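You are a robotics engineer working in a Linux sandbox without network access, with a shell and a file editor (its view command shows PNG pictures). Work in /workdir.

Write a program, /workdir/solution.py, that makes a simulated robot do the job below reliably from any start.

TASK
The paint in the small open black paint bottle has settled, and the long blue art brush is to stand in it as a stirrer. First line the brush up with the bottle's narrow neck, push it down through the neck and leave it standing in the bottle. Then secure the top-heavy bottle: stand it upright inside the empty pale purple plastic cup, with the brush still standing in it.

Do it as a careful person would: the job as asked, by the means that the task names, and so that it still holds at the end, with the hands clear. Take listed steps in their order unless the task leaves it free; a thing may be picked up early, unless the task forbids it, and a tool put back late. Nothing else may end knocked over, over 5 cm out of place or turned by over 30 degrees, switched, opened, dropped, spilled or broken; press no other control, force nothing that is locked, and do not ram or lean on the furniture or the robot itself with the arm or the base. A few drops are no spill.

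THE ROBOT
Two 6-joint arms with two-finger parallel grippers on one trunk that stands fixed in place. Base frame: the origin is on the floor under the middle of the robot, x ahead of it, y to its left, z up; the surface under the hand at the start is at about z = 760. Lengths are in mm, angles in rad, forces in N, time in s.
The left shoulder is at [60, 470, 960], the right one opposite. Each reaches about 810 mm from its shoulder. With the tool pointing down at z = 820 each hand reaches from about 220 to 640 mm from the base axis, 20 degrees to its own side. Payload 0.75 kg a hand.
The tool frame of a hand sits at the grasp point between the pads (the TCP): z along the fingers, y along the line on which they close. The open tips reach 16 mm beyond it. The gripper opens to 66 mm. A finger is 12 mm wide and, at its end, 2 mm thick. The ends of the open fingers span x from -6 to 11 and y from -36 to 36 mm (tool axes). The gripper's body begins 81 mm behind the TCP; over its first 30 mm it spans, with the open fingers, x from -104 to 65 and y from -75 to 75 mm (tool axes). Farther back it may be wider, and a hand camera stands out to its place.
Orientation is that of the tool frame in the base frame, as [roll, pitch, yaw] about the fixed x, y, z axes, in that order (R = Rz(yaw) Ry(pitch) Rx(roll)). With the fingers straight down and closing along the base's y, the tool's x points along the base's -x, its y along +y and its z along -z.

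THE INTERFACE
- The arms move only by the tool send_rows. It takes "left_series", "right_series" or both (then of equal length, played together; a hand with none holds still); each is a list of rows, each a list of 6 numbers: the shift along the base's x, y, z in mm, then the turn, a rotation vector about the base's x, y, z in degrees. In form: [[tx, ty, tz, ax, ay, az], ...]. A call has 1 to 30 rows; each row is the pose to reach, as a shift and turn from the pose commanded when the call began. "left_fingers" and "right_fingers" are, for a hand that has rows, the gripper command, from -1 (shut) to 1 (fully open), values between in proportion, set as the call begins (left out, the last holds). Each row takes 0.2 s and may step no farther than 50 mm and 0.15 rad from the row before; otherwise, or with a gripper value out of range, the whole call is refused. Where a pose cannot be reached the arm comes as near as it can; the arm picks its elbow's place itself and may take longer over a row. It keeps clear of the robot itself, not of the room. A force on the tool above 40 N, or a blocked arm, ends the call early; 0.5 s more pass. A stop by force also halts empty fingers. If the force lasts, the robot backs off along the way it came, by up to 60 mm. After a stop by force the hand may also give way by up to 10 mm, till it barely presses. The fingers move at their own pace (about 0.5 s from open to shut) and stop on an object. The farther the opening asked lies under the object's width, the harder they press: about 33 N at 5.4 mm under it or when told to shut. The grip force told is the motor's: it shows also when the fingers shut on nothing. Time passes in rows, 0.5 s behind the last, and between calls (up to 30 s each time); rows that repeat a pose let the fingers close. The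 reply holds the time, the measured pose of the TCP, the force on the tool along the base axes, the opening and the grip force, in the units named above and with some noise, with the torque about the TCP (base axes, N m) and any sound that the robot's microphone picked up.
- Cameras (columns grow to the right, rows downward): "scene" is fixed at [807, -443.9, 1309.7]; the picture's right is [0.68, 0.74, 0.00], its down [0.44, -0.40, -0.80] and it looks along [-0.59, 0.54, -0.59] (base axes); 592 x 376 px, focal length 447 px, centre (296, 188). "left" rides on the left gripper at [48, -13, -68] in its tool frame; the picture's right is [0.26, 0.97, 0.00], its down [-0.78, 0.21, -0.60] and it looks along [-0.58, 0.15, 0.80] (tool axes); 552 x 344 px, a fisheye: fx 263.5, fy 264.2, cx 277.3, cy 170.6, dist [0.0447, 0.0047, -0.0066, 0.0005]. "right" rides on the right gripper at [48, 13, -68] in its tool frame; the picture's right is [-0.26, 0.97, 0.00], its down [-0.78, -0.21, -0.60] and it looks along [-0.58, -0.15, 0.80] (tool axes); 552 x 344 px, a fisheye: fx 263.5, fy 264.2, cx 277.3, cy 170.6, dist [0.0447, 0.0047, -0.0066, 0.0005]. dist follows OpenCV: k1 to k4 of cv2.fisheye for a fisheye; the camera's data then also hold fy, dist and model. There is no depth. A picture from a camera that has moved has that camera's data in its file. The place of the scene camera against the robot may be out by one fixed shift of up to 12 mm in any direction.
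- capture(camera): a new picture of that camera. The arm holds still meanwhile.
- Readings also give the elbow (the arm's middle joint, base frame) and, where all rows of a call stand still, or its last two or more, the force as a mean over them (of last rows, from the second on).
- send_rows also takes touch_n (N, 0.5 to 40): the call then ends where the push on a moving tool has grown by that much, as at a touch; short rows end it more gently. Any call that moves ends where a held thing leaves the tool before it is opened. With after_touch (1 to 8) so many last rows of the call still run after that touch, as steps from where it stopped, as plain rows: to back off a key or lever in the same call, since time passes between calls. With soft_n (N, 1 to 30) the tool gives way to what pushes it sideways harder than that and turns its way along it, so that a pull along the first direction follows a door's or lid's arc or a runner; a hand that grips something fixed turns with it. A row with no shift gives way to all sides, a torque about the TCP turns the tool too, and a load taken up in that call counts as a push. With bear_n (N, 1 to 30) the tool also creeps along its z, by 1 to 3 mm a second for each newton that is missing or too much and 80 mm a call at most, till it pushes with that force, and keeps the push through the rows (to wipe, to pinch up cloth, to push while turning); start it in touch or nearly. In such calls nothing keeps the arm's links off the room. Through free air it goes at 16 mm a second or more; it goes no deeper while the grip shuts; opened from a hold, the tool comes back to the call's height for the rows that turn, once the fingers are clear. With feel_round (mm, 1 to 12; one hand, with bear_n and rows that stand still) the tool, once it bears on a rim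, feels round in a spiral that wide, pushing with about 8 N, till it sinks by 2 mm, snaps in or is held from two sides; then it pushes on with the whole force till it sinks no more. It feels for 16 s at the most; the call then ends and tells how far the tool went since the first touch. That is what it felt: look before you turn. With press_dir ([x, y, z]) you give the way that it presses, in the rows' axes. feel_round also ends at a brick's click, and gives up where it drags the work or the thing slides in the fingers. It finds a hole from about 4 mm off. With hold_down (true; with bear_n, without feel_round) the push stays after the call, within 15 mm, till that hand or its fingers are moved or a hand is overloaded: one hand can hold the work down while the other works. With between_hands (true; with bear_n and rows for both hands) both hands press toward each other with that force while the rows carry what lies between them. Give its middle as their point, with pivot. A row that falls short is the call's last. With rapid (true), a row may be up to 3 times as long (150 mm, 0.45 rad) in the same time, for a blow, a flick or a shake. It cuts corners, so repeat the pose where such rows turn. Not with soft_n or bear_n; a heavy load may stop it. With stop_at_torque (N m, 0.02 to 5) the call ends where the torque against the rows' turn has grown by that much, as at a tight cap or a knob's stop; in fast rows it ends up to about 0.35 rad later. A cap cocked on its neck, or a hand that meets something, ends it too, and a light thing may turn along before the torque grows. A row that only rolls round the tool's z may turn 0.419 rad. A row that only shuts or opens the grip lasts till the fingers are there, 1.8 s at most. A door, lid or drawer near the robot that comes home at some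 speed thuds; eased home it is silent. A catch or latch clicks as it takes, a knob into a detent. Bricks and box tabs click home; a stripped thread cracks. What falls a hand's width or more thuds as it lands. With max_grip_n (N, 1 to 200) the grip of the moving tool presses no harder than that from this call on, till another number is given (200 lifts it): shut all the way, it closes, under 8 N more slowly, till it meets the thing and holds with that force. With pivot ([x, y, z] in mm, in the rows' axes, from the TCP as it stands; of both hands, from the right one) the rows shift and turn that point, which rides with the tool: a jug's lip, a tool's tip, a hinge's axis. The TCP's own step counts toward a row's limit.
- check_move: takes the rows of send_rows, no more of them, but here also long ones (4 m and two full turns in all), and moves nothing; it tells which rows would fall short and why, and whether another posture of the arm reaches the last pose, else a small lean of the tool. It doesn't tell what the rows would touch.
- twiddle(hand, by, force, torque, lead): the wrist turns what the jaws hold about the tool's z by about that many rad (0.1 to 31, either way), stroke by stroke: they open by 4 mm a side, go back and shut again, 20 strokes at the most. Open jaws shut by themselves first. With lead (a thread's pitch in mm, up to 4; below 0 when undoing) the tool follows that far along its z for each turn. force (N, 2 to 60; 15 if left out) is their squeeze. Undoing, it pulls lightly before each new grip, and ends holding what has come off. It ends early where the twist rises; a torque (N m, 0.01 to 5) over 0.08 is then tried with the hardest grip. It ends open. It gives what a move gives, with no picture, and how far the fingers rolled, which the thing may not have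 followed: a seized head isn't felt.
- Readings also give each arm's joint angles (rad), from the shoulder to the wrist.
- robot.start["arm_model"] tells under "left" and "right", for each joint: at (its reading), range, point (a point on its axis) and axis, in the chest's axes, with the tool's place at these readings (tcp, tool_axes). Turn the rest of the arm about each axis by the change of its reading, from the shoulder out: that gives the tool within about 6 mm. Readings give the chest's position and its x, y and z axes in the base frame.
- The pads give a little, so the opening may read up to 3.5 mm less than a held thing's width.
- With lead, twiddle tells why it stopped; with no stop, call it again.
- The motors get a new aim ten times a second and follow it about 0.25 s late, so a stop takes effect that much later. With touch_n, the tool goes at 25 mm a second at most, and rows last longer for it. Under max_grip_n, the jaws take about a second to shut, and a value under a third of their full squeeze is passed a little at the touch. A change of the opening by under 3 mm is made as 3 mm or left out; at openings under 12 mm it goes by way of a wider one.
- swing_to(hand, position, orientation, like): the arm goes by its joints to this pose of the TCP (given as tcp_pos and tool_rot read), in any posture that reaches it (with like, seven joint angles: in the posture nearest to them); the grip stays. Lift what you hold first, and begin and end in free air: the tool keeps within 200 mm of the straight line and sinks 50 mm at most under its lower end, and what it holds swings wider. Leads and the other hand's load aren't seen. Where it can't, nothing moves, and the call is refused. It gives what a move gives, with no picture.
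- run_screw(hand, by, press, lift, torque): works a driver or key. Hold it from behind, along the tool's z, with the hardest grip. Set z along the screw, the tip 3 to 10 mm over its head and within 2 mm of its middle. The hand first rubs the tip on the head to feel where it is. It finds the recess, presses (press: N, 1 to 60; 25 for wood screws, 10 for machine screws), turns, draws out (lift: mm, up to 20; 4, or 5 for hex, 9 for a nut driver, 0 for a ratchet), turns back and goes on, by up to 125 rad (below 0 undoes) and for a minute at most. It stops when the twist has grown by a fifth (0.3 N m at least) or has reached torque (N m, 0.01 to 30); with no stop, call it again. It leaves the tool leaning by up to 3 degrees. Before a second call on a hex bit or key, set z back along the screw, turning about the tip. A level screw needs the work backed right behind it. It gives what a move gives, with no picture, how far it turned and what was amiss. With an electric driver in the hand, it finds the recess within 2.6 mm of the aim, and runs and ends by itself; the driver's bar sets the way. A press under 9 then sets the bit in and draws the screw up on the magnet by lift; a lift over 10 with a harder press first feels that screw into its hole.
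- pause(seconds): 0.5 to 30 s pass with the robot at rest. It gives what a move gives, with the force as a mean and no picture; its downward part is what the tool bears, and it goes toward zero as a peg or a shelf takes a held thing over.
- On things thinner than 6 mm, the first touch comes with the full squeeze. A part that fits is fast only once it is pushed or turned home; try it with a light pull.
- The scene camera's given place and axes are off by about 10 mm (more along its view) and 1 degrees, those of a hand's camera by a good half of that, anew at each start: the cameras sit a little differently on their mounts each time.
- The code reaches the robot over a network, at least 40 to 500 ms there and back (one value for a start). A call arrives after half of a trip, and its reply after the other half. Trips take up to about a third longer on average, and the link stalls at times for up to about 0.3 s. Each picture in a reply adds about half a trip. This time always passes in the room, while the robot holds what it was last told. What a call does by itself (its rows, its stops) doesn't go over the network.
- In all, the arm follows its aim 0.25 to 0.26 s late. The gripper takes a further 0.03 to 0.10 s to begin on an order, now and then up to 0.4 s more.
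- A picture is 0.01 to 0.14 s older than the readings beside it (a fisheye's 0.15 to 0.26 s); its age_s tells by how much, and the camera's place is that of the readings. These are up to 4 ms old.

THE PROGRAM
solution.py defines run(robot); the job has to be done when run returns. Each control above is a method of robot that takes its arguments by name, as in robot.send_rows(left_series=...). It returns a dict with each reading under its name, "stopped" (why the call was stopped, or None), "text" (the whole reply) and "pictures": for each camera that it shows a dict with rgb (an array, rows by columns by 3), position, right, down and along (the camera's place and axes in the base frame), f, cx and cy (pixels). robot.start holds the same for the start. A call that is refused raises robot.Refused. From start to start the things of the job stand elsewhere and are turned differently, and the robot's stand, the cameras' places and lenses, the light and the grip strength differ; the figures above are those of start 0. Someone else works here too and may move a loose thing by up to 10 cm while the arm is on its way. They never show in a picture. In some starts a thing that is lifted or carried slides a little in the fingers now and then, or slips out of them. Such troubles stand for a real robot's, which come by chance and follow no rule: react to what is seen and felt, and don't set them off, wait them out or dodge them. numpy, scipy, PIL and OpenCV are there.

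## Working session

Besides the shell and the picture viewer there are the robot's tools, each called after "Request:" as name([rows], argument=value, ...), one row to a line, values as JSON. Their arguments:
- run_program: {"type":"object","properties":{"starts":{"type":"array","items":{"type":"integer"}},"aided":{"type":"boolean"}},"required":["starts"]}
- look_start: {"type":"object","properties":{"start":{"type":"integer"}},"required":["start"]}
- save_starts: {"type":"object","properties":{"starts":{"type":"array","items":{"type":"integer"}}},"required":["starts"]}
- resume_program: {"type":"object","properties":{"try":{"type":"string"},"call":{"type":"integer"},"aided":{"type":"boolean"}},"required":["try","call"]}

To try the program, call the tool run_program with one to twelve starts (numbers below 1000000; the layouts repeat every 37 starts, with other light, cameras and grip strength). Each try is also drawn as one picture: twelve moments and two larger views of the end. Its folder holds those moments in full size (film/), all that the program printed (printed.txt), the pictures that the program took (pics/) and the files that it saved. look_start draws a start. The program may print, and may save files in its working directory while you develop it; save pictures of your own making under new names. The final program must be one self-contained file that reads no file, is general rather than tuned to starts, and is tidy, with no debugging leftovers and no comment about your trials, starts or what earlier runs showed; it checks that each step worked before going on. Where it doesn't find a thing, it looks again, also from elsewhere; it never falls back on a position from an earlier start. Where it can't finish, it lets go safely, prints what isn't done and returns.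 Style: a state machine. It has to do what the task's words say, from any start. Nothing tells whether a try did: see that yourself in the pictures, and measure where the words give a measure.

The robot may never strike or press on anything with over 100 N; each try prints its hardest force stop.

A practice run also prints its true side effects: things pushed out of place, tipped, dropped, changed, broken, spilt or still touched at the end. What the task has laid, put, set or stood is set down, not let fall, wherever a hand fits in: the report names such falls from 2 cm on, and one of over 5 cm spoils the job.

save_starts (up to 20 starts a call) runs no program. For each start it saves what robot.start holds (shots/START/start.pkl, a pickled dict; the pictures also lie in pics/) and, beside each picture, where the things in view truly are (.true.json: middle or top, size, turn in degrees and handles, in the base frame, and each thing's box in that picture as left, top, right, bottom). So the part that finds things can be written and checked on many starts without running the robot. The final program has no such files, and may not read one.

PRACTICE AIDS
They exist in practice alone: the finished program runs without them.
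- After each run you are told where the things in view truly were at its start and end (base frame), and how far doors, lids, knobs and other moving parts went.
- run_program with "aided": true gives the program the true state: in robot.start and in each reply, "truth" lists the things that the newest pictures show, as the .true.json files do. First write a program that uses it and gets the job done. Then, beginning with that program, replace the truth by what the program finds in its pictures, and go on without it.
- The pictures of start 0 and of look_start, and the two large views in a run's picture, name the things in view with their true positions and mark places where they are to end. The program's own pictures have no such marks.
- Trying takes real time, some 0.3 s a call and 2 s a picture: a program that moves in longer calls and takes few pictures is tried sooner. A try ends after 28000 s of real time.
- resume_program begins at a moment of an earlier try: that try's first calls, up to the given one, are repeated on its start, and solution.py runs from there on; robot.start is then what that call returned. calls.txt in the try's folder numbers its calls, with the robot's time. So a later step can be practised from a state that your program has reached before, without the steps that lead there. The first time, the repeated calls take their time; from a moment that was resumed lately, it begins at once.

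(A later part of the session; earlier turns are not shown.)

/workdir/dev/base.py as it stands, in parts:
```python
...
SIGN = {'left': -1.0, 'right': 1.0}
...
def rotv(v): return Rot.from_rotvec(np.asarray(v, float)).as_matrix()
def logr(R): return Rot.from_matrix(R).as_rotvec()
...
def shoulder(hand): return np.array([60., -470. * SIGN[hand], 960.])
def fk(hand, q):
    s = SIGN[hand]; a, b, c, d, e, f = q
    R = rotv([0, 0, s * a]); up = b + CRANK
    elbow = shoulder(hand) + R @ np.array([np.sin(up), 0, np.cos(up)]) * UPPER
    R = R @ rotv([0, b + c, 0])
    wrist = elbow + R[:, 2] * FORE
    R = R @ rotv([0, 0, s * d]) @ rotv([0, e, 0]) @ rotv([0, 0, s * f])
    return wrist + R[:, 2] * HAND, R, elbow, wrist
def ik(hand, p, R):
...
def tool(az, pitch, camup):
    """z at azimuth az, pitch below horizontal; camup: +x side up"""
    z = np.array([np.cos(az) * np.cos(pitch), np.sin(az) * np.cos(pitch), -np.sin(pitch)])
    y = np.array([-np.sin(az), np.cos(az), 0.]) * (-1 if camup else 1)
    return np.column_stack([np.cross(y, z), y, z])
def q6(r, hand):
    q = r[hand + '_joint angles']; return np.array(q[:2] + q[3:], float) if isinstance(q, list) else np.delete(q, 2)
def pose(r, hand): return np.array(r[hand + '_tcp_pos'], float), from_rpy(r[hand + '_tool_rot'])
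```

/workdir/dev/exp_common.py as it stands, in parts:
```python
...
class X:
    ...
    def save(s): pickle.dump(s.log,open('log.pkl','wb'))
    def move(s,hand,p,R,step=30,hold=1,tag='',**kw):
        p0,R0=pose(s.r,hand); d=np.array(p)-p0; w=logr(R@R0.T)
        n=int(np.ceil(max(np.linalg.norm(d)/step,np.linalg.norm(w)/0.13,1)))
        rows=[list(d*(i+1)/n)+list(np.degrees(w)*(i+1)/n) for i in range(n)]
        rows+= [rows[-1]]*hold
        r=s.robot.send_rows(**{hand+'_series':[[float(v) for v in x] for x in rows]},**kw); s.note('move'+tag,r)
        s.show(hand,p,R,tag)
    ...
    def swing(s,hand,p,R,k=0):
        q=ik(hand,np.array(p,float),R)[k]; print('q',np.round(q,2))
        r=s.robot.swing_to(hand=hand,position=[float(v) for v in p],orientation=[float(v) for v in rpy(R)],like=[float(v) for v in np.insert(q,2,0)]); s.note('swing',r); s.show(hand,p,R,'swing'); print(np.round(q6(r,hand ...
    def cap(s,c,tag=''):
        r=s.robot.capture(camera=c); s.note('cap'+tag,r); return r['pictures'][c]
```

```bash
cd /workdir; head -32 runs/004_start5/printed.txt | cut -c1-150; ls runs/004_start5 runs/004_start5/pics; cat > dev/grid.py <<'E'
import sys,cv2,numpy as np
# grid.py out cols scale files...
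out,cols,sc=sys.argv[1],int(sys.argv[2]),float(sys.argv[3]); ims=[]
for f in sys.argv[4:]:
    im=cv2.imread(f); im=(255*(im/255.)**0.7).astype(np.uint8)
    im=cv2.copyMakeBorder(im,0,max(0,376-im.shape[0]),0,max(0,592-im.shape[1]),0)
    cv2.putText(im,f.split('/')[-1][:-4],(5,370),0,0.5,(0,255,255),1)
    ims.append(cv2.resize(im,None,fx=sc,fy=sc,interpolation=cv2.INTER_CUBIC if sc>1 else cv2.INTER_AREA))
while len(ims)%cols: ims.append(ims[0]*0)
cv2.imwrite(out,np.vstack([np.hstack(ims[i:i+cols]) for i in range(0,len(ims),cols)]))
E
python3 dev/grid.py dev/g.png 3 1 runs/004_start5/pics/0[0-9][1-9]*.png runs/004_start5/pics/0[1-9]0*.png
```

```text
['Refused', 'start']
<class 'list'>
[array([0.50175253, 0.38858234, 1.82257893, 1.39578478, 0.75790431,
       1.19745292]), array([ 0.50175253,  0.38858234,  1.82257893, -1.74580788, -0.75790431,
       -1.94413973])]
q [0.5  0.39 1.82 1.4  0.76 1.2 ]
swing left t 2.3 err [-1.8 -0.7 -1.8] [ 0.31 -0.01 -0.89] F [3.1, -1.3, 5.2] op 66.0 None []
[0.5  0.39 1.82 1.38 0.77 1.2 ]
 left t 3.3 err [ 0.2  0.  -2.5] [-0.07  0.19  0.14] F [4.2, -1.4, 3.5] op 66.0 None []
 left t 4.2 err [ 0.6  0.9 -3.5] [0.24 0.43 0.42] F [5.5, -2.6, 0.8] op 66.0 None []
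 left t 5.2 err [ 0.   1.2 -4.5] [0.4  0.54 0.33] F [2.3, -1.6, -1.8] op 66.0 None []
 left t 6.5 err [-2.5  1.9  5.9] [-0.21 -0.47  0.14] F [-10.3, 8.1, 4.5] op 66.0 None []
 left t 7.5 err [-0.4  0.5 -0.6] [-0.09 -0.06  0.08] F [-10.9, 7.7, 4.9] op 66.0 None []
 left t 8.4 err [ 1.  -0.6 -0.1] [ 0.12  0.07 -0.19] F [-13.5, 7.0, 3.9] op 66.0 None []
[1, 0, 0] left t 9.5 err [-1.5 -1.2 -0.4] [-0.06 -0.01 -0.29] F [-13.3, 6.8, 3.6] op 66.0 None []
    moved [ 0.5 -1.2 -0.4]
[1, 0, 0] left t 10.5 err [0.3 0.  0.3] [-0.01  0.06  0.02] F [-14.5, 6.6, 4.2] op 66.0 None []
    moved [2.3 0.  0.3]
[1, 0, 0] left t 11.4 err [-0.2 -0.6 -0.3] [0. 0. 0.] F [-14.1, 6.2, 4.6] op 66.0 None []
    moved [ 1.8 -0.6 -0.3]
[1, 0, 0] left t 12.4 err [-0.4 -0.2 -0.1] [ 0.05  0.04 -0.05] F [-15.1, 6.1, 3.7] op 66.0 None []
    moved [ 1.6 -0.2 -0.1]
[-1, 0, 0] left t 13.3 err [2.4 0.3 0.1] [-0.   -0.    0.11] F [-4.7, 2.1, 3.3] op 66.0 None []
    moved [0.4 0.3 0.1]
[-1, 0, 0] left t 14.3 err [ 2.1 -0.1  0. ] [-0.12  0.04 -0.04] F [4.0, -2.6, 2.8] op 66.0 None []
    moved [ 0.1 -0.1  0. ]
[-1, 0, 0] left t 15.3 err [ 0.4  0.  -1.5] [-0.03  0.18  0.05] F [7.5, -2.9, 1.8] op 66.0 None []
    moved [-1.6  0.  -1.5]
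[-1, 0, 0] left t 16.2 err [-0.8  0.4 -2.6] [ 0.08  0.26 -0.1 ] F [9.9, -2.9, -1.2] op 66.0 None []
    moved [-2.8  0.4 -2.6]
[0, 0, 1] left t 17.2 err [-0.5 -0.1 -2.3] [0.05 0.07 0.02] F [6.7, -3.2, -2.9] op 66.0 None []
    moved [-0.5 -0.1 -0.3]
runs/004_start5:
calls.txt
film
film.png
log.pkl
pics
printed.txt
solution.py

runs/004_start5/pics:
000_left.json
000_left.png
000_right.json
000_right.png
000_scene.json
000_scene.png
006_left.json
006_left.png
007_scene.json
007_scene.png
011_left.json
011_left.png
012_scene.json
012_scene.png
040_right.json
040_right.png
041_scene.json
041_scene.png
045_right.json
045_right.png
046_scene.json
046_scene.png
048_right.json
048_right.png
050_right.json
050_right.png
052_right.json
052_right.png
```

View /workdir/dev/g.png

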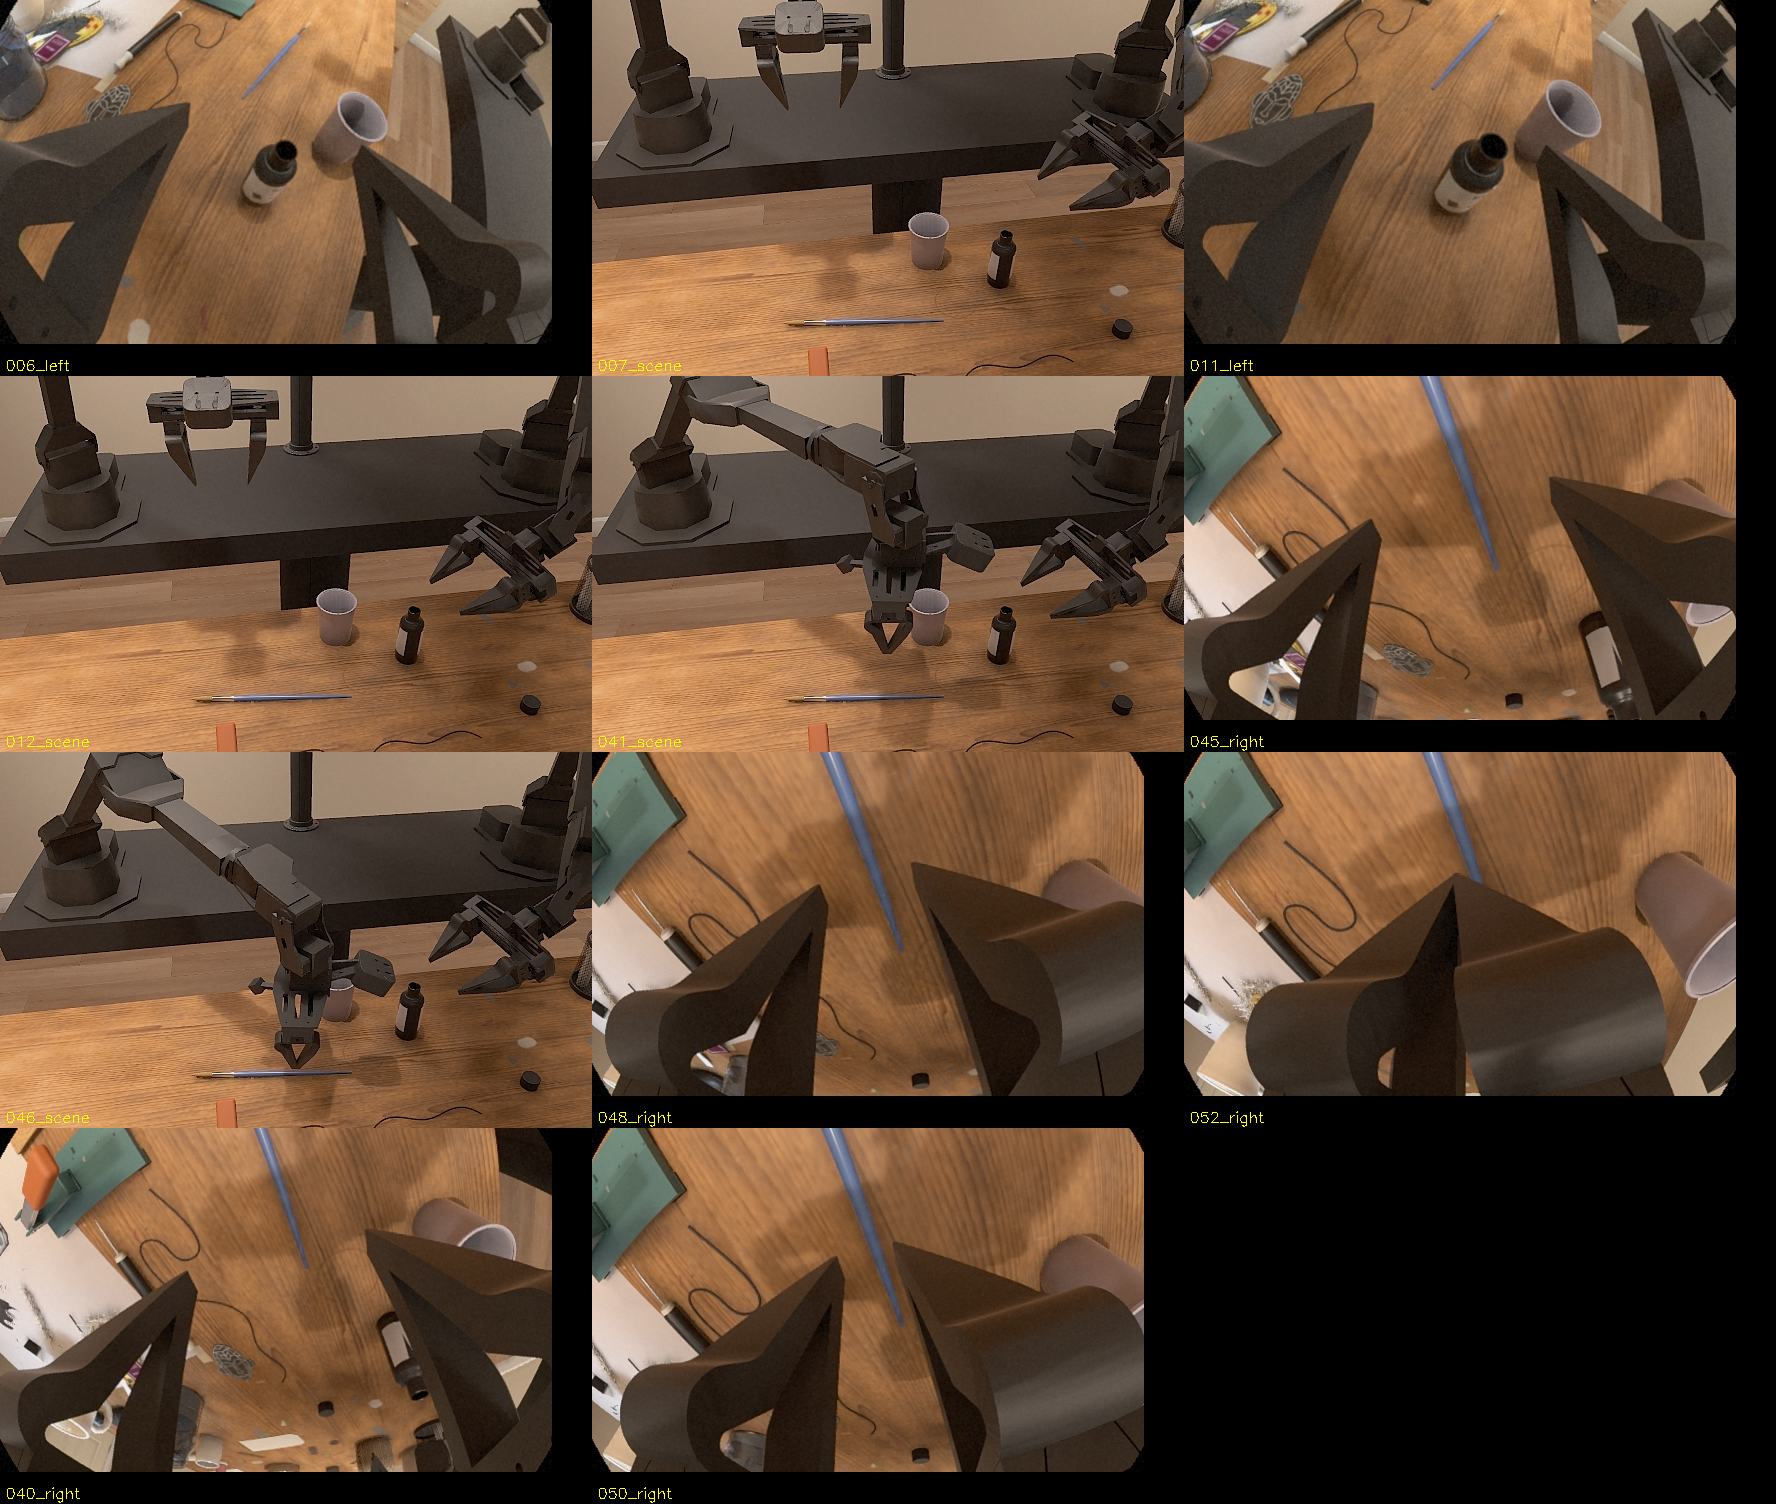

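```bash
cd /workdir; head -c 900 runs/004_start5/calls.txt; cat > dev/t2.py <<'E'
exec(open('dev/base.py').read())
np.set_printoptions(linewidth=200,suppress=True,precision=2)
log=pickle.load(open('runs/004_start5/log.pkl','rb'))
def jac(h,q):
    p,R=fk(h,q)[:2];J=np.zeros((6,6))
    for i in range(6):
        d=np.zeros(6);d[i]=1e-5;p1,R1=fk(h,q+d)[:2];J[:3,i]=(p1-p)/1e-5/1000;J[3:,i]=logr(R1@R.T)/1e-5
    return J
for h in ['left','right']:
  qp=None
  for tag,r in log:
    if 'left_tcp_pos' not in r: continue
    q=q6(r,h); p,R=pose(r,h)
    if qp is not None and np.abs(q-qp).max()<0.0005 and h=='right': continue
    tau=jac(h,q).T@np.r_[r[h+'_force'],r[h+'_ft_torque']]
    print(h[0],tag[:14].ljust(14),'dq',np.round((q-(qp if qp is not None else q))*1000).astype(int),'tau',tau)
    qp=q
E
python3 dev/t2.py
```

```text
1 2.3 s swing_to
2 3.3 s send_rows
3 4.2 s send_rows
4 5.2 s send_rows
5 5.2 s capture
6 5.3 s capture
7 6.5 s send_rows
8 7.5 s send_rows
9 8.4 s send_rows
10 8.5 s capture
11 8.5 s capture
12 9.5 s send_rows
13 10.5 s send_rows
14 11.4 s send_rows
15 12.4 s send_rows
16 13.3 s send_rows
17 14.3 s send_rows
18 15.3 s send_rows
19 16.2 s send_rows
20 17.2 s send_rows
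21 18.1 s send_rows
22 19.1 s send_rows
23 20.1 s send_rows
24 21.0 s send_rows
25 22.0 s send_rows
26 22.9 s send_rows
27 23.9 s send_rows
28 24.8 s send_rows
29 25.8 s send_rows
30 26.8 s send_rows
31 27.7 s send_rows
32 30.9 s send_rows
33 31.8 s send_rows
34 32.8 s send_rows
35 32.8 s capture
36 32.9 s capture
37 34.3 s send_rows
38 35.2 s send_rows
39 36.2 s send_rows
40 36.2 s capture
41 36.3 s capture
42 37.9 s send_rows
43 38.0 s capture
44 39.5 s send_rows
45 39.6 s capture
46 41.2 s send_rows
47 41.2 s capture
l start          dq [0 0 0 0 0 0] tau [0.47 0.06 0.06 0.21 0.01 0.03]
l swing          dq [-542  183  553 1380 -911  153] tau [-0.28 -2.7  -2.66  0.69  0.19 -0.1 ]
l move           dq [ -2   0   5  23 -11  -7] tau [-0.63 -1.84 -2.35  0.62 -0.04 -0.05]
l move           dq [ 0  0  2 -7 -3  7] tau [-0.73 -0.55 -1.95  0.65 -0.36  0.05]
l move           dq [ 0  0  0 -5 -2  7] tau [-0.34  0.79 -0.23  0.15 -0.49  0.06]
l move           dq [  31   96   -7  136  -29 -160] tau [ 1.14 -1.41  2.53 -0.82  1.83 -0.06]
l move           dq [  0  21 -12   2   0   0] tau [ 1.26 -1.56  2.51 -0.81  1.63 -0.07]
l move           dq [  2   4 -13 -18   3  17] tau [ 2.11 -0.94  3.35 -0.9   1.61  0.04]
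l move[1, 0, 0]  dq [-2  5 -7 -5  4  4] tau [ 2.08 -0.82  3.34 -0.87  1.58  0.05]
l move[1, 0, 0]  dq [ -1   5 -10  -7   1   8] tau [ 2.62 -1.11  3.38 -0.88  1.86  0.03]
l move[1, 0, 0]  dq [ 0  4 -9 -5  2  6] tau [ 2.63 -1.34  3.1  -0.8   1.86  0.05]
l move[1, 0, 0]  dq [-2  5 -7 -4  2  3] tau [ 3.08 -0.81  3.62 -0.98  1.99  0.01]
l move[-1, 0, 0] dq [-2  0 -1  0  0  0] tau [ 0.69 -1.42  0.42 -0.11  0.51 -0.01]
l move[-1, 0, 0] dq [0 0 1 2 0 0] tau [-0.55 -1.83 -2.35  0.64 -0.37 -0.03]
l move[-1, 0, 0] dq [ 2  2  6  7  0 -5] tau [-1.54 -1.54 -2.98  0.81 -0.68 -0.03]
l move[-1, 0, 0] dq [ 2  0  8  5  0 -7] tau [-2.35 -0.12 -2.64  0.67 -1.17 -0.05]
l move[0, 0, 1]  dq [ 1 -2  2 -2  0  2] tau [-1.1   0.95 -1.32  0.46 -0.72  0.06]
l move[0, 0, 1]  dq [ 0  0  0 -5  0  7] tau [-0.82  1.53 -0.89  0.32 -0.93  0.04]
l move[0, 0, 1]  dq [ 0  0  0 -7  0  8] tau [-0.81  2.16 -0.21  0.08 -0.9   0.02]
l move[0, 0, 1]  dq [ 0  0  0 -3  0  6] tau [-1.17  2.89 -0.29  0.15 -1.3   0.07]
l move[0, 0, 1]  dq [ 0  0  0 -7 -2 10] tau [-0.53  3.44  0.47 -0.08 -1.17  0.07]
l move[0, 0, 1]  dq [ 0 -2  0 -5  0  5] tau [-1.14  4.21  0.22 -0.07 -1.73  0.03]
l move[0, 0, -1] dq [0 0 0 0 2 0] tau [-1.63  3.09 -1.08  0.2  -1.91 -0.04]
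l move[0, 0, -1] dq [ 0  0  2  7  0 -8] tau [-1.9   2.4  -1.28  0.27 -1.75 -0.02]
l move[0, 0, -1] dq [ 0  0  0  5 -2 -7] tau [-0.73  1.46 -0.52  0.06 -0.84 -0.06]
l move[0, 0, -1] dq [ 0 -1  0  5  0 -7] tau [-1.33  1.2  -1.12  0.22 -0.98 -0.05]
l move[0, 0, -1] dq [ 0  0  0  5  0 -7] tau [-0.4  -0.08 -1.01  0.21 -0.23 -0.04]
l move[0, 0, -1] dq [ 0  0  0  7  0 -9] tau [-0.73 -0.41 -1.54  0.36 -0.39 -0.05]
l move           dq [0 0 1 0 0 0] tau [-0.31 -0.33 -1.17  0.28 -0.24 -0.04]
l move           dq [0 0 0 0 0 0] tau [-0.98 -0.77 -1.68  0.47 -0.42 -0.01]
l move           dq [0 0 0 0 0 0] tau [-0.56 -0.23 -1.    0.2  -0.29 -0.08]
l move           dq [0 0 2 0 0 0] tau [-0.66 -0.49 -1.15  0.26 -0.29 -0.04]
l move           dq [0 0 0 0 0 0] tau [-0.44 -0.48 -0.99  0.24 -0.18 -0.01]
l move           dq [0 0 0 0 0 0] tau [-0.43 -0.06 -0.5   0.06 -0.18 -0.05]
l move           dq [0 0 0 0 0 0] tau [-0.12 -0.18 -0.64  0.14 -0.07 -0.02]
l move           dq [0 0 0 0 0 0] tau [-0.19 -0.09 -0.62  0.13 -0.14 -0.02]
l move           dq [0 0 0 0 0 0] tau [-0.06 -0.45 -0.57  0.11  0.   -0.04]
r start          dq [0 0 0 0 0 0] tau [-0.17  0.14 -0.01 -0.05 -0.07  0.01]
r swing          dq [ 0  0 -1  3  0  0] tau [ 0.15  0.36  0.99 -0.02  0.37  0.  ]
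r move           dq [0 0 0 0 1 0] tau [ 0.22 -0.22  0.41  0.04  0.32  0.01]
r move           dq [  -57   670  -606    11   -64 -1508] tau [ 0.41  4.17  8.26 -0.01  6.31  0.06]
r move           dq [  0   5 -10  -5  -2   0] tau [ 0.21  3.07  6.27  0.15  5.21 -0.01]
r move           dq [  3   2  -9 -12   0   3] tau [-0.62  4.02  7.95 -0.09  6.23 -0.01]
r move           dq [   2   45  140    0 -196   12] tau [-0.55 -3.12 -2.1  -0.15 -0.27 -0.03]
r move           dq [ 0  7  1  0  0 -5] tau [-0.05 -2.36 -0.66 -0.02  0.45  0.03]
r move           dq [0 2 0 0 0 0] tau [-0.49 -2.42 -1.14 -0.16  0.01  0.06]
r move           dq [ 0  0  4  3  9 -3] tau [ 0.3   1.27  3.67  0.11  2.72 -0.01]
r move           dq [-2  0 -2  2  0 -2] tau [ 0.32  1.15  3.22  0.24  2.71 -0.  ]
r move           dq [  0   2 -12   0  -3   0] tau [ 0.37 -2.56 -2.46  0.22 -0.97  0.02]
```

```bash
cd /workdir; cat > dev/e2.py <<'E'
def run(robot):
    x=X(robot); rng=np.random.default_rng(1); data=[]
    cmd={h:pose(x.r,h) for h in SIGN}; qc={h:q6(x.r,h) for h in SIGN}
    def goq(h,q,n,hold=1):
        p0,R0=cmd[h]; rows=[]
        for i in range(n):
            p,R=fk(h,qc[h]+(q-qc[h])*(i+1)/n)[:2]
            rows.append([float(v) for v in np.r_[p-p0,np.degrees(logr(R@R0.T))]])
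        rows+=[rows[-1]]*hold
        qb=q6(x.r,h)
        r=robot.send_rows(**{h+'_series':rows}); x.r=r; cmd[h]=(p,R); 
        data.append((h,qc[h],q,qb,q6(r,h),r[h+'_force'],r['stopped'],n,hold)); qc[h]=q
        if r['stopped']: print(r['stopped'])
    for h,p,R in (('left',[400,200,960.],tool(np.radians(-70),0.55,True)),('right',[450,30,980.],tool(np.radians(75),0.1,False))):
        q=min(ik(h,np.array(p),R),key=lambda q:max(abs(q[3]),abs(q[5]))); print(q)
        goq(h,q,20); print(q6(x.r,h))
        for k in range(40):
            goq(h,q+rng.normal(size=6)*0.025,2,hold=(0,1,3)[k%3])
    pickle.dump(data,open('data.pkl','wb'))
E
cat dev/base.py dev/exp_common.py dev/e2.py > solution.py
```

```text
(no output)
```

Request:
run_program(starts=[0,1,2])

```text
start 0: the program ran to its end; ended at 115 s after 82 calls; force stops 0; side effects: none; picture: runs/005_start0/film.png
truly, at the start (base frame, mm): art brush middle [449.0, -134.0, 765.0], turned -69.0 degrees; paint black top [450.0, 191.0, 764.0], turned 84.0 degrees; black paint bottle middle [450.0, 191.0, 808.0], turned 84.0 degrees; lilac cup top [413.0, 37.0, 764.0], turned -160.0 degrees; marker pen cap middle [342.0, 338.0, 877.0], turned 90.0 degrees; marker pen cap middle [327.0, 352.0, 877.0], turned 90.0 degrees; plastic cup middle [413.0, 37.0, 797.0], turned -160.0 degrees; black lacing cord middle [560.0, -105.0, 761.0]; marker pen middle [342.0, 338.0, 827.0], turned 90.0 degrees; marker pen middle [327.0, 352.0, 827.0], turned 90.0 degrees; punch lever middle [593.0, -270.0, 826.0], turned to -0.0 degrees (shut 0.0, open 24.0); awl middle [618.0, -142.0, 767.0], turned -93.0 degrees; pen pot middle [350.0, 360.0, 809.0], turned 90.0 degrees; mask cut-out middle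 [595.0, -5.0, 761.0], turned -180.0 degrees; ball of twine middle [480.0, 350.0, 795.0], turned 90.0 degrees; lever punch middle [602.0, -270.0, 782.0], turned 90.0 degrees
truly, at the end (base frame, mm): art brush middle [449.0, -134.0, 765.0], turned -69.0 degrees; paint black top [450.0, 191.0, 764.0], turned 84.0 degrees; black paint bottle middle [450.0, 191.0, 808.0], turned 84.0 degrees; lilac cup top [413.0, 37.0, 764.0], turned -160.0 degrees; marker pen cap middle [342.0, 338.0, 877.0], turned 90.0 degrees; marker pen cap middle [327.0, 352.0, 877.0], turned 90.0 degrees; plastic cup middle [413.0, 37.0, 797.0], turned -160.0 degrees; marker pen middle [342.0, 338.0, 827.0], turned 90.0 degrees; marker pen middle [327.0, 352.0, 827.0], turned 90.0 degrees; mask cut-out middle [595.0, -5.0, 761.0], turned -180.0 degrees; lid middle [520.0, 140.0, 768.0], turned 90.0 degrees; pen pot middle [350.0, 360.0, 809.0], turned 90.0 degrees; black lacing cord middle [560.0, -105.0, 761.0]; ball of twine middle [480.0, 350.0, 795.0], turned 90.0 degrees; awl middle [618.0, -142.0, 767.0], turned -93.0 degrees; rinse jar middle [720.0, 34.0, 813.0], turned 90.0 degrees
truly, parts that move: punch lever turns from 0 (shut) to 24 (open) degrees: -0 at the start, -0 to -0 on the way, -0 at the end
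[0.37224816 0.0422945  2.22636187 1.51037051 0.69627495 1.11321689]
[0.382 0.054 2.211 1.449 0.682 1.175]
[ 0.73826041  0.58469988  1.61748347 -0.91493752 -0.74541842  0.6983377 ]
[ 0.763  0.548  1.456 -0.354  0.031  0.492]

start 1: the program ran to its end; ended at 112 s after 82 calls; force stops 0; side effects: none; picture: runs/005_start1/film.png
truly, at the start (base frame, mm): art brush middle [473.0, -234.0, 765.0], turned -80.0 degrees; paint black top [428.0, 118.0, 764.0], turned -64.0 degrees; black paint bottle middle [428.0, 118.0, 808.0], turned -64.0 degrees; lilac cup top [373.0, -53.0, 764.0], turned 140.0 degrees; marker pen cap middle [342.0, 338.0, 877.0], turned 90.0 degrees; marker pen cap middle [327.0, 352.0, 877.0], turned 90.0 degrees; marker pen middle [342.0, 338.0, 827.0], turned 90.0 degrees; marker pen middle [327.0, 352.0, 827.0], turned 90.0 degrees; plastic cup middle [373.0, -53.0, 797.0], turned 140.0 degrees; pen pot middle [350.0, 360.0, 809.0], turned 90.0 degrees; ball of twine middle [480.0, 350.0, 795.0], turned 90.0 degrees; lid middle [520.0, 140.0, 768.0], turned 90.0 degrees; black lacing cord middle [560.0, -105.0, 761.0]; slop tub middle [370.0, 500.0, 817.0], turned 90.0 degrees; punch lever middle [593.0, -270.0, 826.0], turned to -0.0 degrees (shut 0.0, open 24.0); blank tag middle [660.0, 245.0, 761.0], turned 90.0 degrees
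truly, at the end (base frame, mm): art brush middle [473.0, -234.0, 765.0], turned -80.0 degrees; paint black top [428.0, 118.0, 764.0], turned -64.0 degrees; black paint bottle middle [428.0, 118.0, 808.0], turned -64.0 degrees; lilac cup top [373.0, -53.0, 764.0], turned 140.0 degrees; marker pen cap middle [342.0, 338.0, 877.0], turned 90.0 degrees; marker pen cap middle [327.0, 352.0, 877.0], turned 90.0 degrees; mask cut-out middle [595.0, -5.0, 761.0], turned -180.0 degrees; plastic cup middle [373.0, -53.0, 797.0], turned 140.0 degrees; black lacing cord middle [560.0, -105.0, 761.0]; marker pen middle [342.0, 338.0, 827.0], turned 90.0 degrees; lid middle [520.0, 140.0, 768.0], turned 90.0 degrees; marker pen middle [327.0, 352.0, 827.0], turned 90.0 degrees; awl middle [618.0, -142.0, 767.0], turned -93.0 degrees; ball of twine middle [480.0, 350.0, 795.0], turned 90.0 degrees; pen pot middle [350.0, 360.0, 809.0], turned 90.0 degrees; rinse jar middle [720.0, 35.0, 813.0], turned 90.0 degrees
truly, parts that move: punch lever turns from 0 (shut) to 24 (open) degrees: -0 at the start, -0 to -0 on the way, -0 at the end
[0.37224816 0.0422945  2.22636187 1.51037051 0.69627495 1.11321689]
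[0.384 0.054 2.21  1.454 0.675 1.175]
[ 0.73826041  0.58469988  1.61748347 -0.91493752 -0.74541842  0.6983377 ]
[ 0.799  0.501  1.475 -0.354  0.038  0.522]

start 2: the program ran to its end; ended at 136 s after 82 calls; force stops 0; side effects: none; picture: runs/005_start2/film.png
truly, at the start (base frame, mm): art brush middle [482.0, -193.0, 765.0], turned -97.0 degrees; paint black top [500.0, 195.0, 764.0], turned -114.0 degrees; black paint bottle middle [500.0, 195.0, 808.0], turned -114.0 degrees; lilac cup top [397.0, -4.0, 764.0], turned 114.0 degrees; marker pen cap middle [392.0, 388.0, 877.0], turned 90.0 degrees; marker pen cap middle [377.0, 402.0, 877.0], turned 90.0 degrees; marker pen middle [392.0, 388.0, 827.0], turned 90.0 degrees; plastic cup middle [397.0, -4.0, 797.0], turned 114.0 degrees; marker pen middle [377.0, 402.0, 827.0], turned 90.0 degrees; pen pot middle [400.0, 410.0, 809.0], turned 90.0 degrees; lid middle [570.0, 190.0, 768.0], turned 90.0 degrees; ball of twine middle [530.0, 400.0, 795.0], turned 90.0 degrees; slop tub middle [420.0, 550.0, 817.0], turned 90.0 degrees; black lacing cord middle [610.0, -55.0, 761.0]; mask cut-out middle [645.0, 45.0, 761.0], turned -180.0 degrees
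truly, at the end (base frame, mm): art brush middle [482.0, -193.0, 765.0], turned -97.0 degrees; paint black top [500.0, 195.0, 764.0], turned -114.0 degrees; black paint bottle middle [500.0, 195.0, 808.0], turned -114.0 degrees; lilac cup top [397.0, -4.0, 764.0], turned 114.0 degrees; plastic cup middle [397.0, -4.0, 797.0], turned 114.0 degrees; marker pen cap middle [392.0, 388.0, 877.0], turned 90.0 degrees; marker pen cap middle [377.0, 402.0, 877.0], turned 90.0 degrees; black lacing cord middle [610.0, -55.0, 761.0]; mask cut-out middle [645.0, 45.0, 761.0], turned -180.0 degrees; marker pen middle [392.0, 388.0, 827.0], turned 90.0 degrees; lid middle [570.0, 190.0, 768.0], turned 90.0 degrees; marker pen middle [377.0, 402.0, 827.0], turned 90.0 degrees; awl middle [668.0, -92.0, 767.0], turned -93.0 degrees; pen pot middle [400.0, 410.0, 809.0], turned 90.0 degrees; ball of twine middle [530.0, 400.0, 795.0], turned 90.0 degrees; punch lever middle [643.0, -220.0, 826.0], turned to -0.0 degrees (shut 0.0, open 24.0)
truly, parts that move: punch lever turns from 0 (shut) to 24 (open) degrees: -0 at the start, -0 to -0 on the way, -0 at the end
[0.37224816 0.0422945  2.22636187 1.51037051 0.69627495 1.11321689]
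[0.387 0.056 2.215 1.463 0.674 1.166]
[ 0.73826041  0.58469988  1.61748347 -0.91493752 -0.74541842  0.6983377 ]
[ 0.845  0.532  1.424 -0.166  0.023  0.353]
```

```bash
cd /workdir; cat > dev/t3.py <<'E'
import pickle,numpy as np,glob
np.set_printoptions(linewidth=200,suppress=True,precision=1)
for f in sorted(glob.glob('runs/005_*/data.pkl')):
    D=[d for d in pickle.load(open(f,'rb')) if d[0]=='left'][1:]
    e=np.array([d[2]-d[4] for d in D])*1000; dq=np.array([d[4]-d[3] for d in D])*1000; hold=np.array([d[8] for d in D])
    print(f)
    for j in range(6):
        s=''
        for lo,hi in ((-999,-25),(-25,-4),(4,25),(25,999)):
            m=(dq[:,j]>lo)&(dq[:,j]<=hi); s+=f' [{lo},{hi}] n={m.sum():2d} {e[m,j].mean():6.1f}±{e[m,j].std():4.1f}' if m.any() else ' '*25
        sg=np.sign(dq[:,j]); m=np.abs(dq[:,j])>4
        print(j,s,'| by hold',[round(float((e[m&(hold==h),j]*sg[m&(hold==h)]).mean()),1) for h in (0,1,3)])
E
python3 dev/t3.py
```

```text
runs/005_start0/data.pkl
0  [-999,-25] n= 7  -10.1± 2.7 [-25,-4] n= 8   -9.6± 2.4 [4,25] n=10   -6.1± 1.3 [25,999] n= 8   -4.1± 2.3 | by hold [1.1, 3.3, 0.5]
1  [-999,-25] n= 3  -11.4± 1.4 [-25,-4] n= 3  -11.7± 2.3 [4,25] n= 5   21.6± 2.1 [25,999] n= 2   20.1± 0.6 | by hold [19.6, 16.3, 15.3]
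2  [-999,-25] n= 4   -2.6± 3.9 [-25,-4] n=12   -6.0± 2.8 [4,25] n= 6   11.2± 2.5 [25,999] n= 6   11.0± 2.1 | by hold [11.0, 5.9, 6.3]
3  [-999,-25] n= 5   49.0± 6.2 [-25,-4] n=15   46.5± 4.4 [4,25] n=12   51.5± 4.8 [25,999] n= 5   51.4± 5.4 | by hold [3.6, -23.9, 15.4]
4  [-999,-25] n= 8   18.5± 2.9 [-25,-4] n= 8   17.0± 3.5 [4,25] n=13   24.9± 3.4 [25,999] n= 5   24.6± 2.9 | by hold [2.9, -8.4, 20.2]
5  [-999,-25] n= 9  -62.2± 7.1 [-25,-4] n= 9  -59.4± 7.0 [4,25] n=13  -58.1± 5.2 [25,999] n= 7  -54.3± 6.9 | by hold [-9.0, -13.5, 18.2]
runs/005_start1/data.pkl
0  [-999,-25] n= 6  -13.8± 1.8 [-25,-4] n=10  -12.7± 1.5 [4,25] n=11   -7.9± 1.5 [25,999] n= 7   -7.1± 2.2 | by hold [1.5, 5.7, -0.7]
1  [-999,-25] n= 2  -12.7± 0.8 [-25,-4] n= 4  -12.5± 1.1 [4,25] n= 5   22.0± 1.2 [25,999] n= 2   22.6± 1.9 | by hold [20.0, 16.3, 16.8]
2  [-999,-25] n= 6    0.7± 1.4 [-25,-4] n=10    1.9± 1.8 [4,25] n= 9   16.4± 1.1 [25,999] n= 4   15.9± 3.4 | by hold [11.2, 2.3, 5.2]
3  [-999,-25] n= 8   53.7± 5.1 [-25,-4] n=10   52.4± 3.4 [4,25] n=10   55.4± 5.0 [25,999] n= 7   56.0± 5.2 | by hold [9.6, -28.8, 9.9]
4  [-999,-25] n= 9   20.6± 3.0 [-25,-4] n= 8   21.8± 3.5 [4,25] n=13   28.1± 2.8 [25,999] n= 6   26.5± 2.5 | by hold [5.0, -11.4, 18.7]
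5  [-999,-25] n=12  -63.6± 7.5 [-25,-4] n= 5  -64.6± 3.9 [4,25] n=10  -65.2± 5.3 [25,999] n= 8  -66.8± 4.7 | by hold [-16.2, -9.3, 19.4]
runs/005_start2/data.pkl
0  [-999,-25] n= 8  -12.8± 2.5 [-25,-4] n= 8  -11.4± 1.8 [4,25] n=11   -8.5± 1.7 [25,999] n= 7   -8.3± 1.7 | by hold [0.5, 4.1, -0.9]
1  [-999,-25] n= 3  -12.7± 0.6 [-25,-4] n= 3  -13.0± 2.2 [4,25] n= 5   19.9± 3.2 [25,999] n= 1   22.6± 0.0 | by hold [16.7, 14.8, 17.1]
2  [-999,-25] n= 7   -0.5± 2.2 [-25,-4] n= 7   -2.0± 3.7 [4,25] n=10   11.1± 2.7 [25,999] n= 5   13.2± 4.1 | by hold [9.9, 3.5, 5.0]
3  [-999,-25] n= 6   43.3± 2.7 [-25,-4] n=13   45.2± 5.9 [4,25] n= 9   50.2± 3.5 [25,999] n= 5   50.0± 4.5 | by hold [-6.3, -27.8, 15.0]
4  [-999,-25] n= 9   20.1± 2.2 [-25,-4] n= 6   21.9± 4.6 [4,25] n= 9   27.7± 3.4 [25,999] n= 9   27.8± 2.3 | by hold [7.6, -12.7, 27.6]
5  [-999,-25] n=11  -59.5± 4.4 [-25,-4] n= 8  -60.2± 5.9 [4,25] n= 8  -59.1± 6.5 [25,999] n= 8  -57.4± 5.7 | by hold [-8.4, 8.5, 20.4]
```

```bash
cd /workdir; cat > dev/t3.py <<'E'
exec(open('dev/base.py').read())
import glob
np.set_printoptions(linewidth=200,suppress=True,precision=1)
for f in sorted(glob.glob('runs/005_*/data.pkl')):
    D=[d for d in pickle.load(open(f,'rb')) if d[0]=='left']
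    E=[]
    for d in D:
        p,R=fk('left',d[2])[:2]; p1,R1=fk('left',d[4])[:2]
        E.append(np.r_[p1-p,np.degrees(logr(R1@R.T)),np.degrees(logr(R.T@R1))])
    E=np.array(E); print(E[0],E.mean(0),E.std(0))
E
python3 dev/t3.py; head -4 runs/005_start0/calls.txt
```

```text
[-0.5 -1.  -6.6  1.9  1.4 -0.3 -0.6 -2.2 -0.4] [-1.3  1.2 -2.4  1.5  1.   0.5  0.2 -1.8 -0.6] [2.2 1.6 5.6 0.4 0.8 0.3 0.4 0.6 0.6]
[ 0.7 -1.3 -6.2  1.9  1.3  0.1 -0.2 -2.2 -0.5] [-0.1  0.2 -1.   1.6  0.8  0.5  0.3 -1.8 -0.4] [2.2 1.4 5.5 0.4 0.7 0.3 0.4 0.5 0.5]
[-0.8 -2.  -8.   1.8  1.3  0.  -0.3 -2.2 -0.6] [-0.8  0.3 -2.2  1.5  0.9  0.6  0.3 -1.7 -0.6] [2.1 1.3 5.7 0.4 0.8 0.3 0.4 0.6 0.6]
1 4.8 s send_rows
2 5.9 s send_rows
3 7.1 s send_rows
4 8.8 s send_rows
```

```bash
cd /workdir; cat > dev/e3.py <<'E'
def run(robot):
    x=X(robot)
    bo=np.array(x.truth['black paint bottle']['centre']); br=np.array(x.truth['art brush']['centre']); cu=np.array(x.truth['plastic cup']['centre'])
    az=np.arctan2(*(bo-shoulder('left'))[[1,0]])
    R=tool(az,np.radians(38),False); u=np.array([np.cos(az),np.sin(az),0])
    p=np.array([bo[0],bo[1],815.])-u*40
    x.swing('left',p+[0,0,120],R,int(np.argmin([abs(q[3]) for q in ik('left',p,R)])))
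    x.move('left',p-u*30,R); x.move('left',p,R);x.move('left',p,R); x.cap('left'); x.cap('scene')
    x.move('left',p+[0,0,35]+u*15,R); x.cap('left'); x.move('left',p+[0,0,150],R)
    az=np.arctan2(*(cu-shoulder('right'))[[1,0]])
    R=tool(az,np.radians(38),False); u=np.array([np.cos(az),np.sin(az),0])
    p=np.array([cu[0],cu[1],810.])-u*75
    x.swing('right',p+[0,0,120],R,int(np.argmin([abs(q[3]) for q in ik('right',p,R)])))
    x.move('right',p-u*30,R); x.move('right',p,R);x.move('right',p,R); x.cap('right'); x.cap('scene')
    x.move('right',p+[0,0,150],R)
    R=tool(0,np.pi/2,False); p=np.array([cu[0]+30,cu[1],880.])
    x.swing('right',p+[0,0,60],R); x.move('right',p,R); x.cap('right')
    yaw=np.radians(x.truth['art brush']['yaw']); u=np.array([np.cos(yaw),np.sin(yaw),0]); v=np.cross([0,0,-1],u)
    R=np.column_stack([v,np.cross([0,0,-1],v),[0,0,-1]])
    if R[0,0]>0: R=R@rotv([0,0,np.pi])
    for s,z in ((0,900),(0,840),(80,800),(0,800),(-80,800)):
        p=np.array([br[0],br[1],z])+u*s-R[:,0]*(z-765+68)*0.25+R[:,0]*48
        x.move('right',p,R); x.move('right',p,R); x.cap('right')
    x.save()
E
cat dev/base.py dev/exp_common.py dev/e3.py > solution.py
```

```text
(no output)
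```

Request:
run_program(starts=[25], aided=true)

```text
start 25: the program crashed; ended at 21 s after 17 calls; force stops 0; side effects: none; picture: runs/006_start25/film.png
truly, at the start (base frame, mm): art brush middle [457.0, -134.0, 765.0], turned -91.0 degrees; paint black top [453.0, 60.0, 764.0], turned 43.0 degrees; black paint bottle middle [453.0, 60.0, 808.0], turned 43.0 degrees; lilac cup top [298.0, 3.0, 764.0], turned 108.0 degrees; marker pen cap middle [342.0, 288.0, 877.0], turned 90.0 degrees; plastic cup middle [298.0, 3.0, 797.0], turned 108.0 degrees; marker pen cap middle [327.0, 302.0, 877.0], turned 90.0 degrees; marker pen middle [342.0, 288.0, 827.0], turned 90.0 degrees; marker pen middle [327.0, 302.0, 827.0], turned 90.0 degrees; pen pot middle [350.0, 310.0, 809.0], turned 90.0 degrees; black lacing cord middle [560.0, -155.0, 761.0]; lid middle [520.0, 90.0, 768.0], turned 90.0 degrees; punch lever middle [593.0, -320.0, 826.0], turned to -0.0 degrees (shut 0.0, open 24.0); ball of twine middle [480.0, 300.0, 795.0], turned 90.0 degrees; mask cut-out middle [595.0, -55.0, 761.0], turned -180.0 degrees; awl middle [618.0, -192.0, 767.0], turned -93.0 degrees
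truly, at the end (base frame, mm): art brush middle [457.0, -134.0, 765.0], turned -91.0 degrees; paint black top [453.0, 60.0, 764.0], turned 43.0 degrees; black paint bottle middle [453.0, 60.0, 808.0], turned 43.0 degrees; lilac cup top [298.0, 3.0, 764.0], turned 108.0 degrees; plastic cup middle [298.0, 3.0, 797.0], turned 108.0 degrees; lid middle [520.0, 90.0, 768.0], turned 90.0 degrees; marker pen cap middle [342.0, 288.0, 877.0], turned 90.0 degrees; marker pen cap middle [327.0, 302.0, 877.0], turned 90.0 degrees; marker pen middle [342.0, 288.0, 827.0], turned 90.0 degrees; ball of twine middle [480.0, 300.0, 795.0], turned 90.0 degrees; marker pen middle [327.0, 302.0, 827.0], turned 90.0 degrees; pen pot middle [350.0, 310.0, 809.0], turned 90.0 degrees; mask cut-out middle [595.0, -55.0, 761.0], turned -180.0 degrees; blank tag middle [660.0, 195.0, 761.0], turned 90.0 degrees; black lacing cord middle [560.0, -155.0, 761.0]; rinse jar middle [720.0, -16.0, 813.0], turned 90.0 degrees
truly, parts that move: punch lever turns from 0 (shut) to 24 (open) degrees: -0 at the start, -0 to -0 on the way, -0 at the end
q [ 0.81  0.24  1.97  3.14 -0.02  3.14]
swing left t 2.7 err [ -2.1  -0.1 -17.8] [1.42 1.71 0.16] F [9.0, -11.1, -3.3] op 66.1 None []
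[ 0.81  0.28  1.96  0.02  0.03 -0.01]
 left t 4.5 err [-0.6  0.9 14.6] [-1.1  -1.45 -0.3 ] F [3.0, -2.5, 6.1] op 66.1 None []
 left t 5.8 err [-1.7  2.6 -3.6] [ 0.18  0.35 -0.05] F [-9.1, 6.5, 4.4] op 66.1 None []
 left t 7.0 err [ 1.3  1.2 -1.9] [0.44 0.25 0.16] F [-6.4, 8.6, 5.5] op 66.1 None []
 left t 9.0 err [ -1.9   2.  -17.5] [1.18 1.22 0.33] F [-1.2, 0.5, -9.8] op 66.1 None []
 left t 11.4 err [ 3.1 -3.6  0.5] [-0.36 -0.07 -0.25] F [1.8, 0.3, -10.3] op 66.1 None []
q [ 1.1   0.06  2.26 -0.   -0.08  0.  ]
swing right t 14.2 err [ -0.3  -1.8 -17.3] [-2.2   1.18 -0.22] F [6.9, 13.7, -6.7] op 66.1 None []
[ 1.1   0.09  2.26  0.01 -0.07 -0.01]
 right t 15.7 err [ 2.7  3.  21.8] [ 1.7  -0.87 -0.02] F [3.0, 2.4, 7.7] op 66.1 None []
 right t 16.7 err [-11.  -23.9  20.6] [ 1.7  -0.87 -0.02] F [1.4, 0.7, 7.6] op 66.1 None []
 right t 17.6 err [-11.1 -24.   20.4] [ 1.7  -0.87 -0.02] F [0.9, 1.1, 6.9] op 66.1 None []
 right t 20.2 err [ -3.8  -4.8 -18.6] [-1.73  0.84  0.2 ] F [0.3, 2.0, -11.1] op 66.1 None []
q [ 1.06  0.72  0.86 -0.    1.55  1.06]
Traceback (most recent call last):
  File "solution.py", line 83, in run
    x.swing('right',p+[0,0,60],R); x.move('right',p,R); x.cap('right')
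    ~~~~~~~^^^^^^^^^^^^^^^^^^^^^^
  File "solution.py", line 64, in swing
    r=s.robot.swing_to(hand=hand,position=[float(v) for v in p],orientation=[float(v) for v in rpy(R)],like=[float(v) for v in np.insert(q,2,0)]); s.note('swing',r); s.show(hand,p,R,'swing'); print(np.round(q6(r,hand),2))
Refused: it found no way there; nothing moved
```

```bash
cd /workdir; ls runs/006_start25/pics/*.png; python3 dev/grid.py dev/g.png 2 1.5 $(ls runs/006_start25/pics/*.png | grep -v 000_ | head -4)
```

```text
runs/006_start25/pics/000_left.png
runs/006_start25/pics/000_right.png
runs/006_start25/pics/000_scene.png
runs/006_start25/pics/006_left.png
runs/006_start25/pics/007_scene.png
runs/006_start25/pics/009_left.png
runs/006_start25/pics/016_right.png
runs/006_start25/pics/017_scene.png
```

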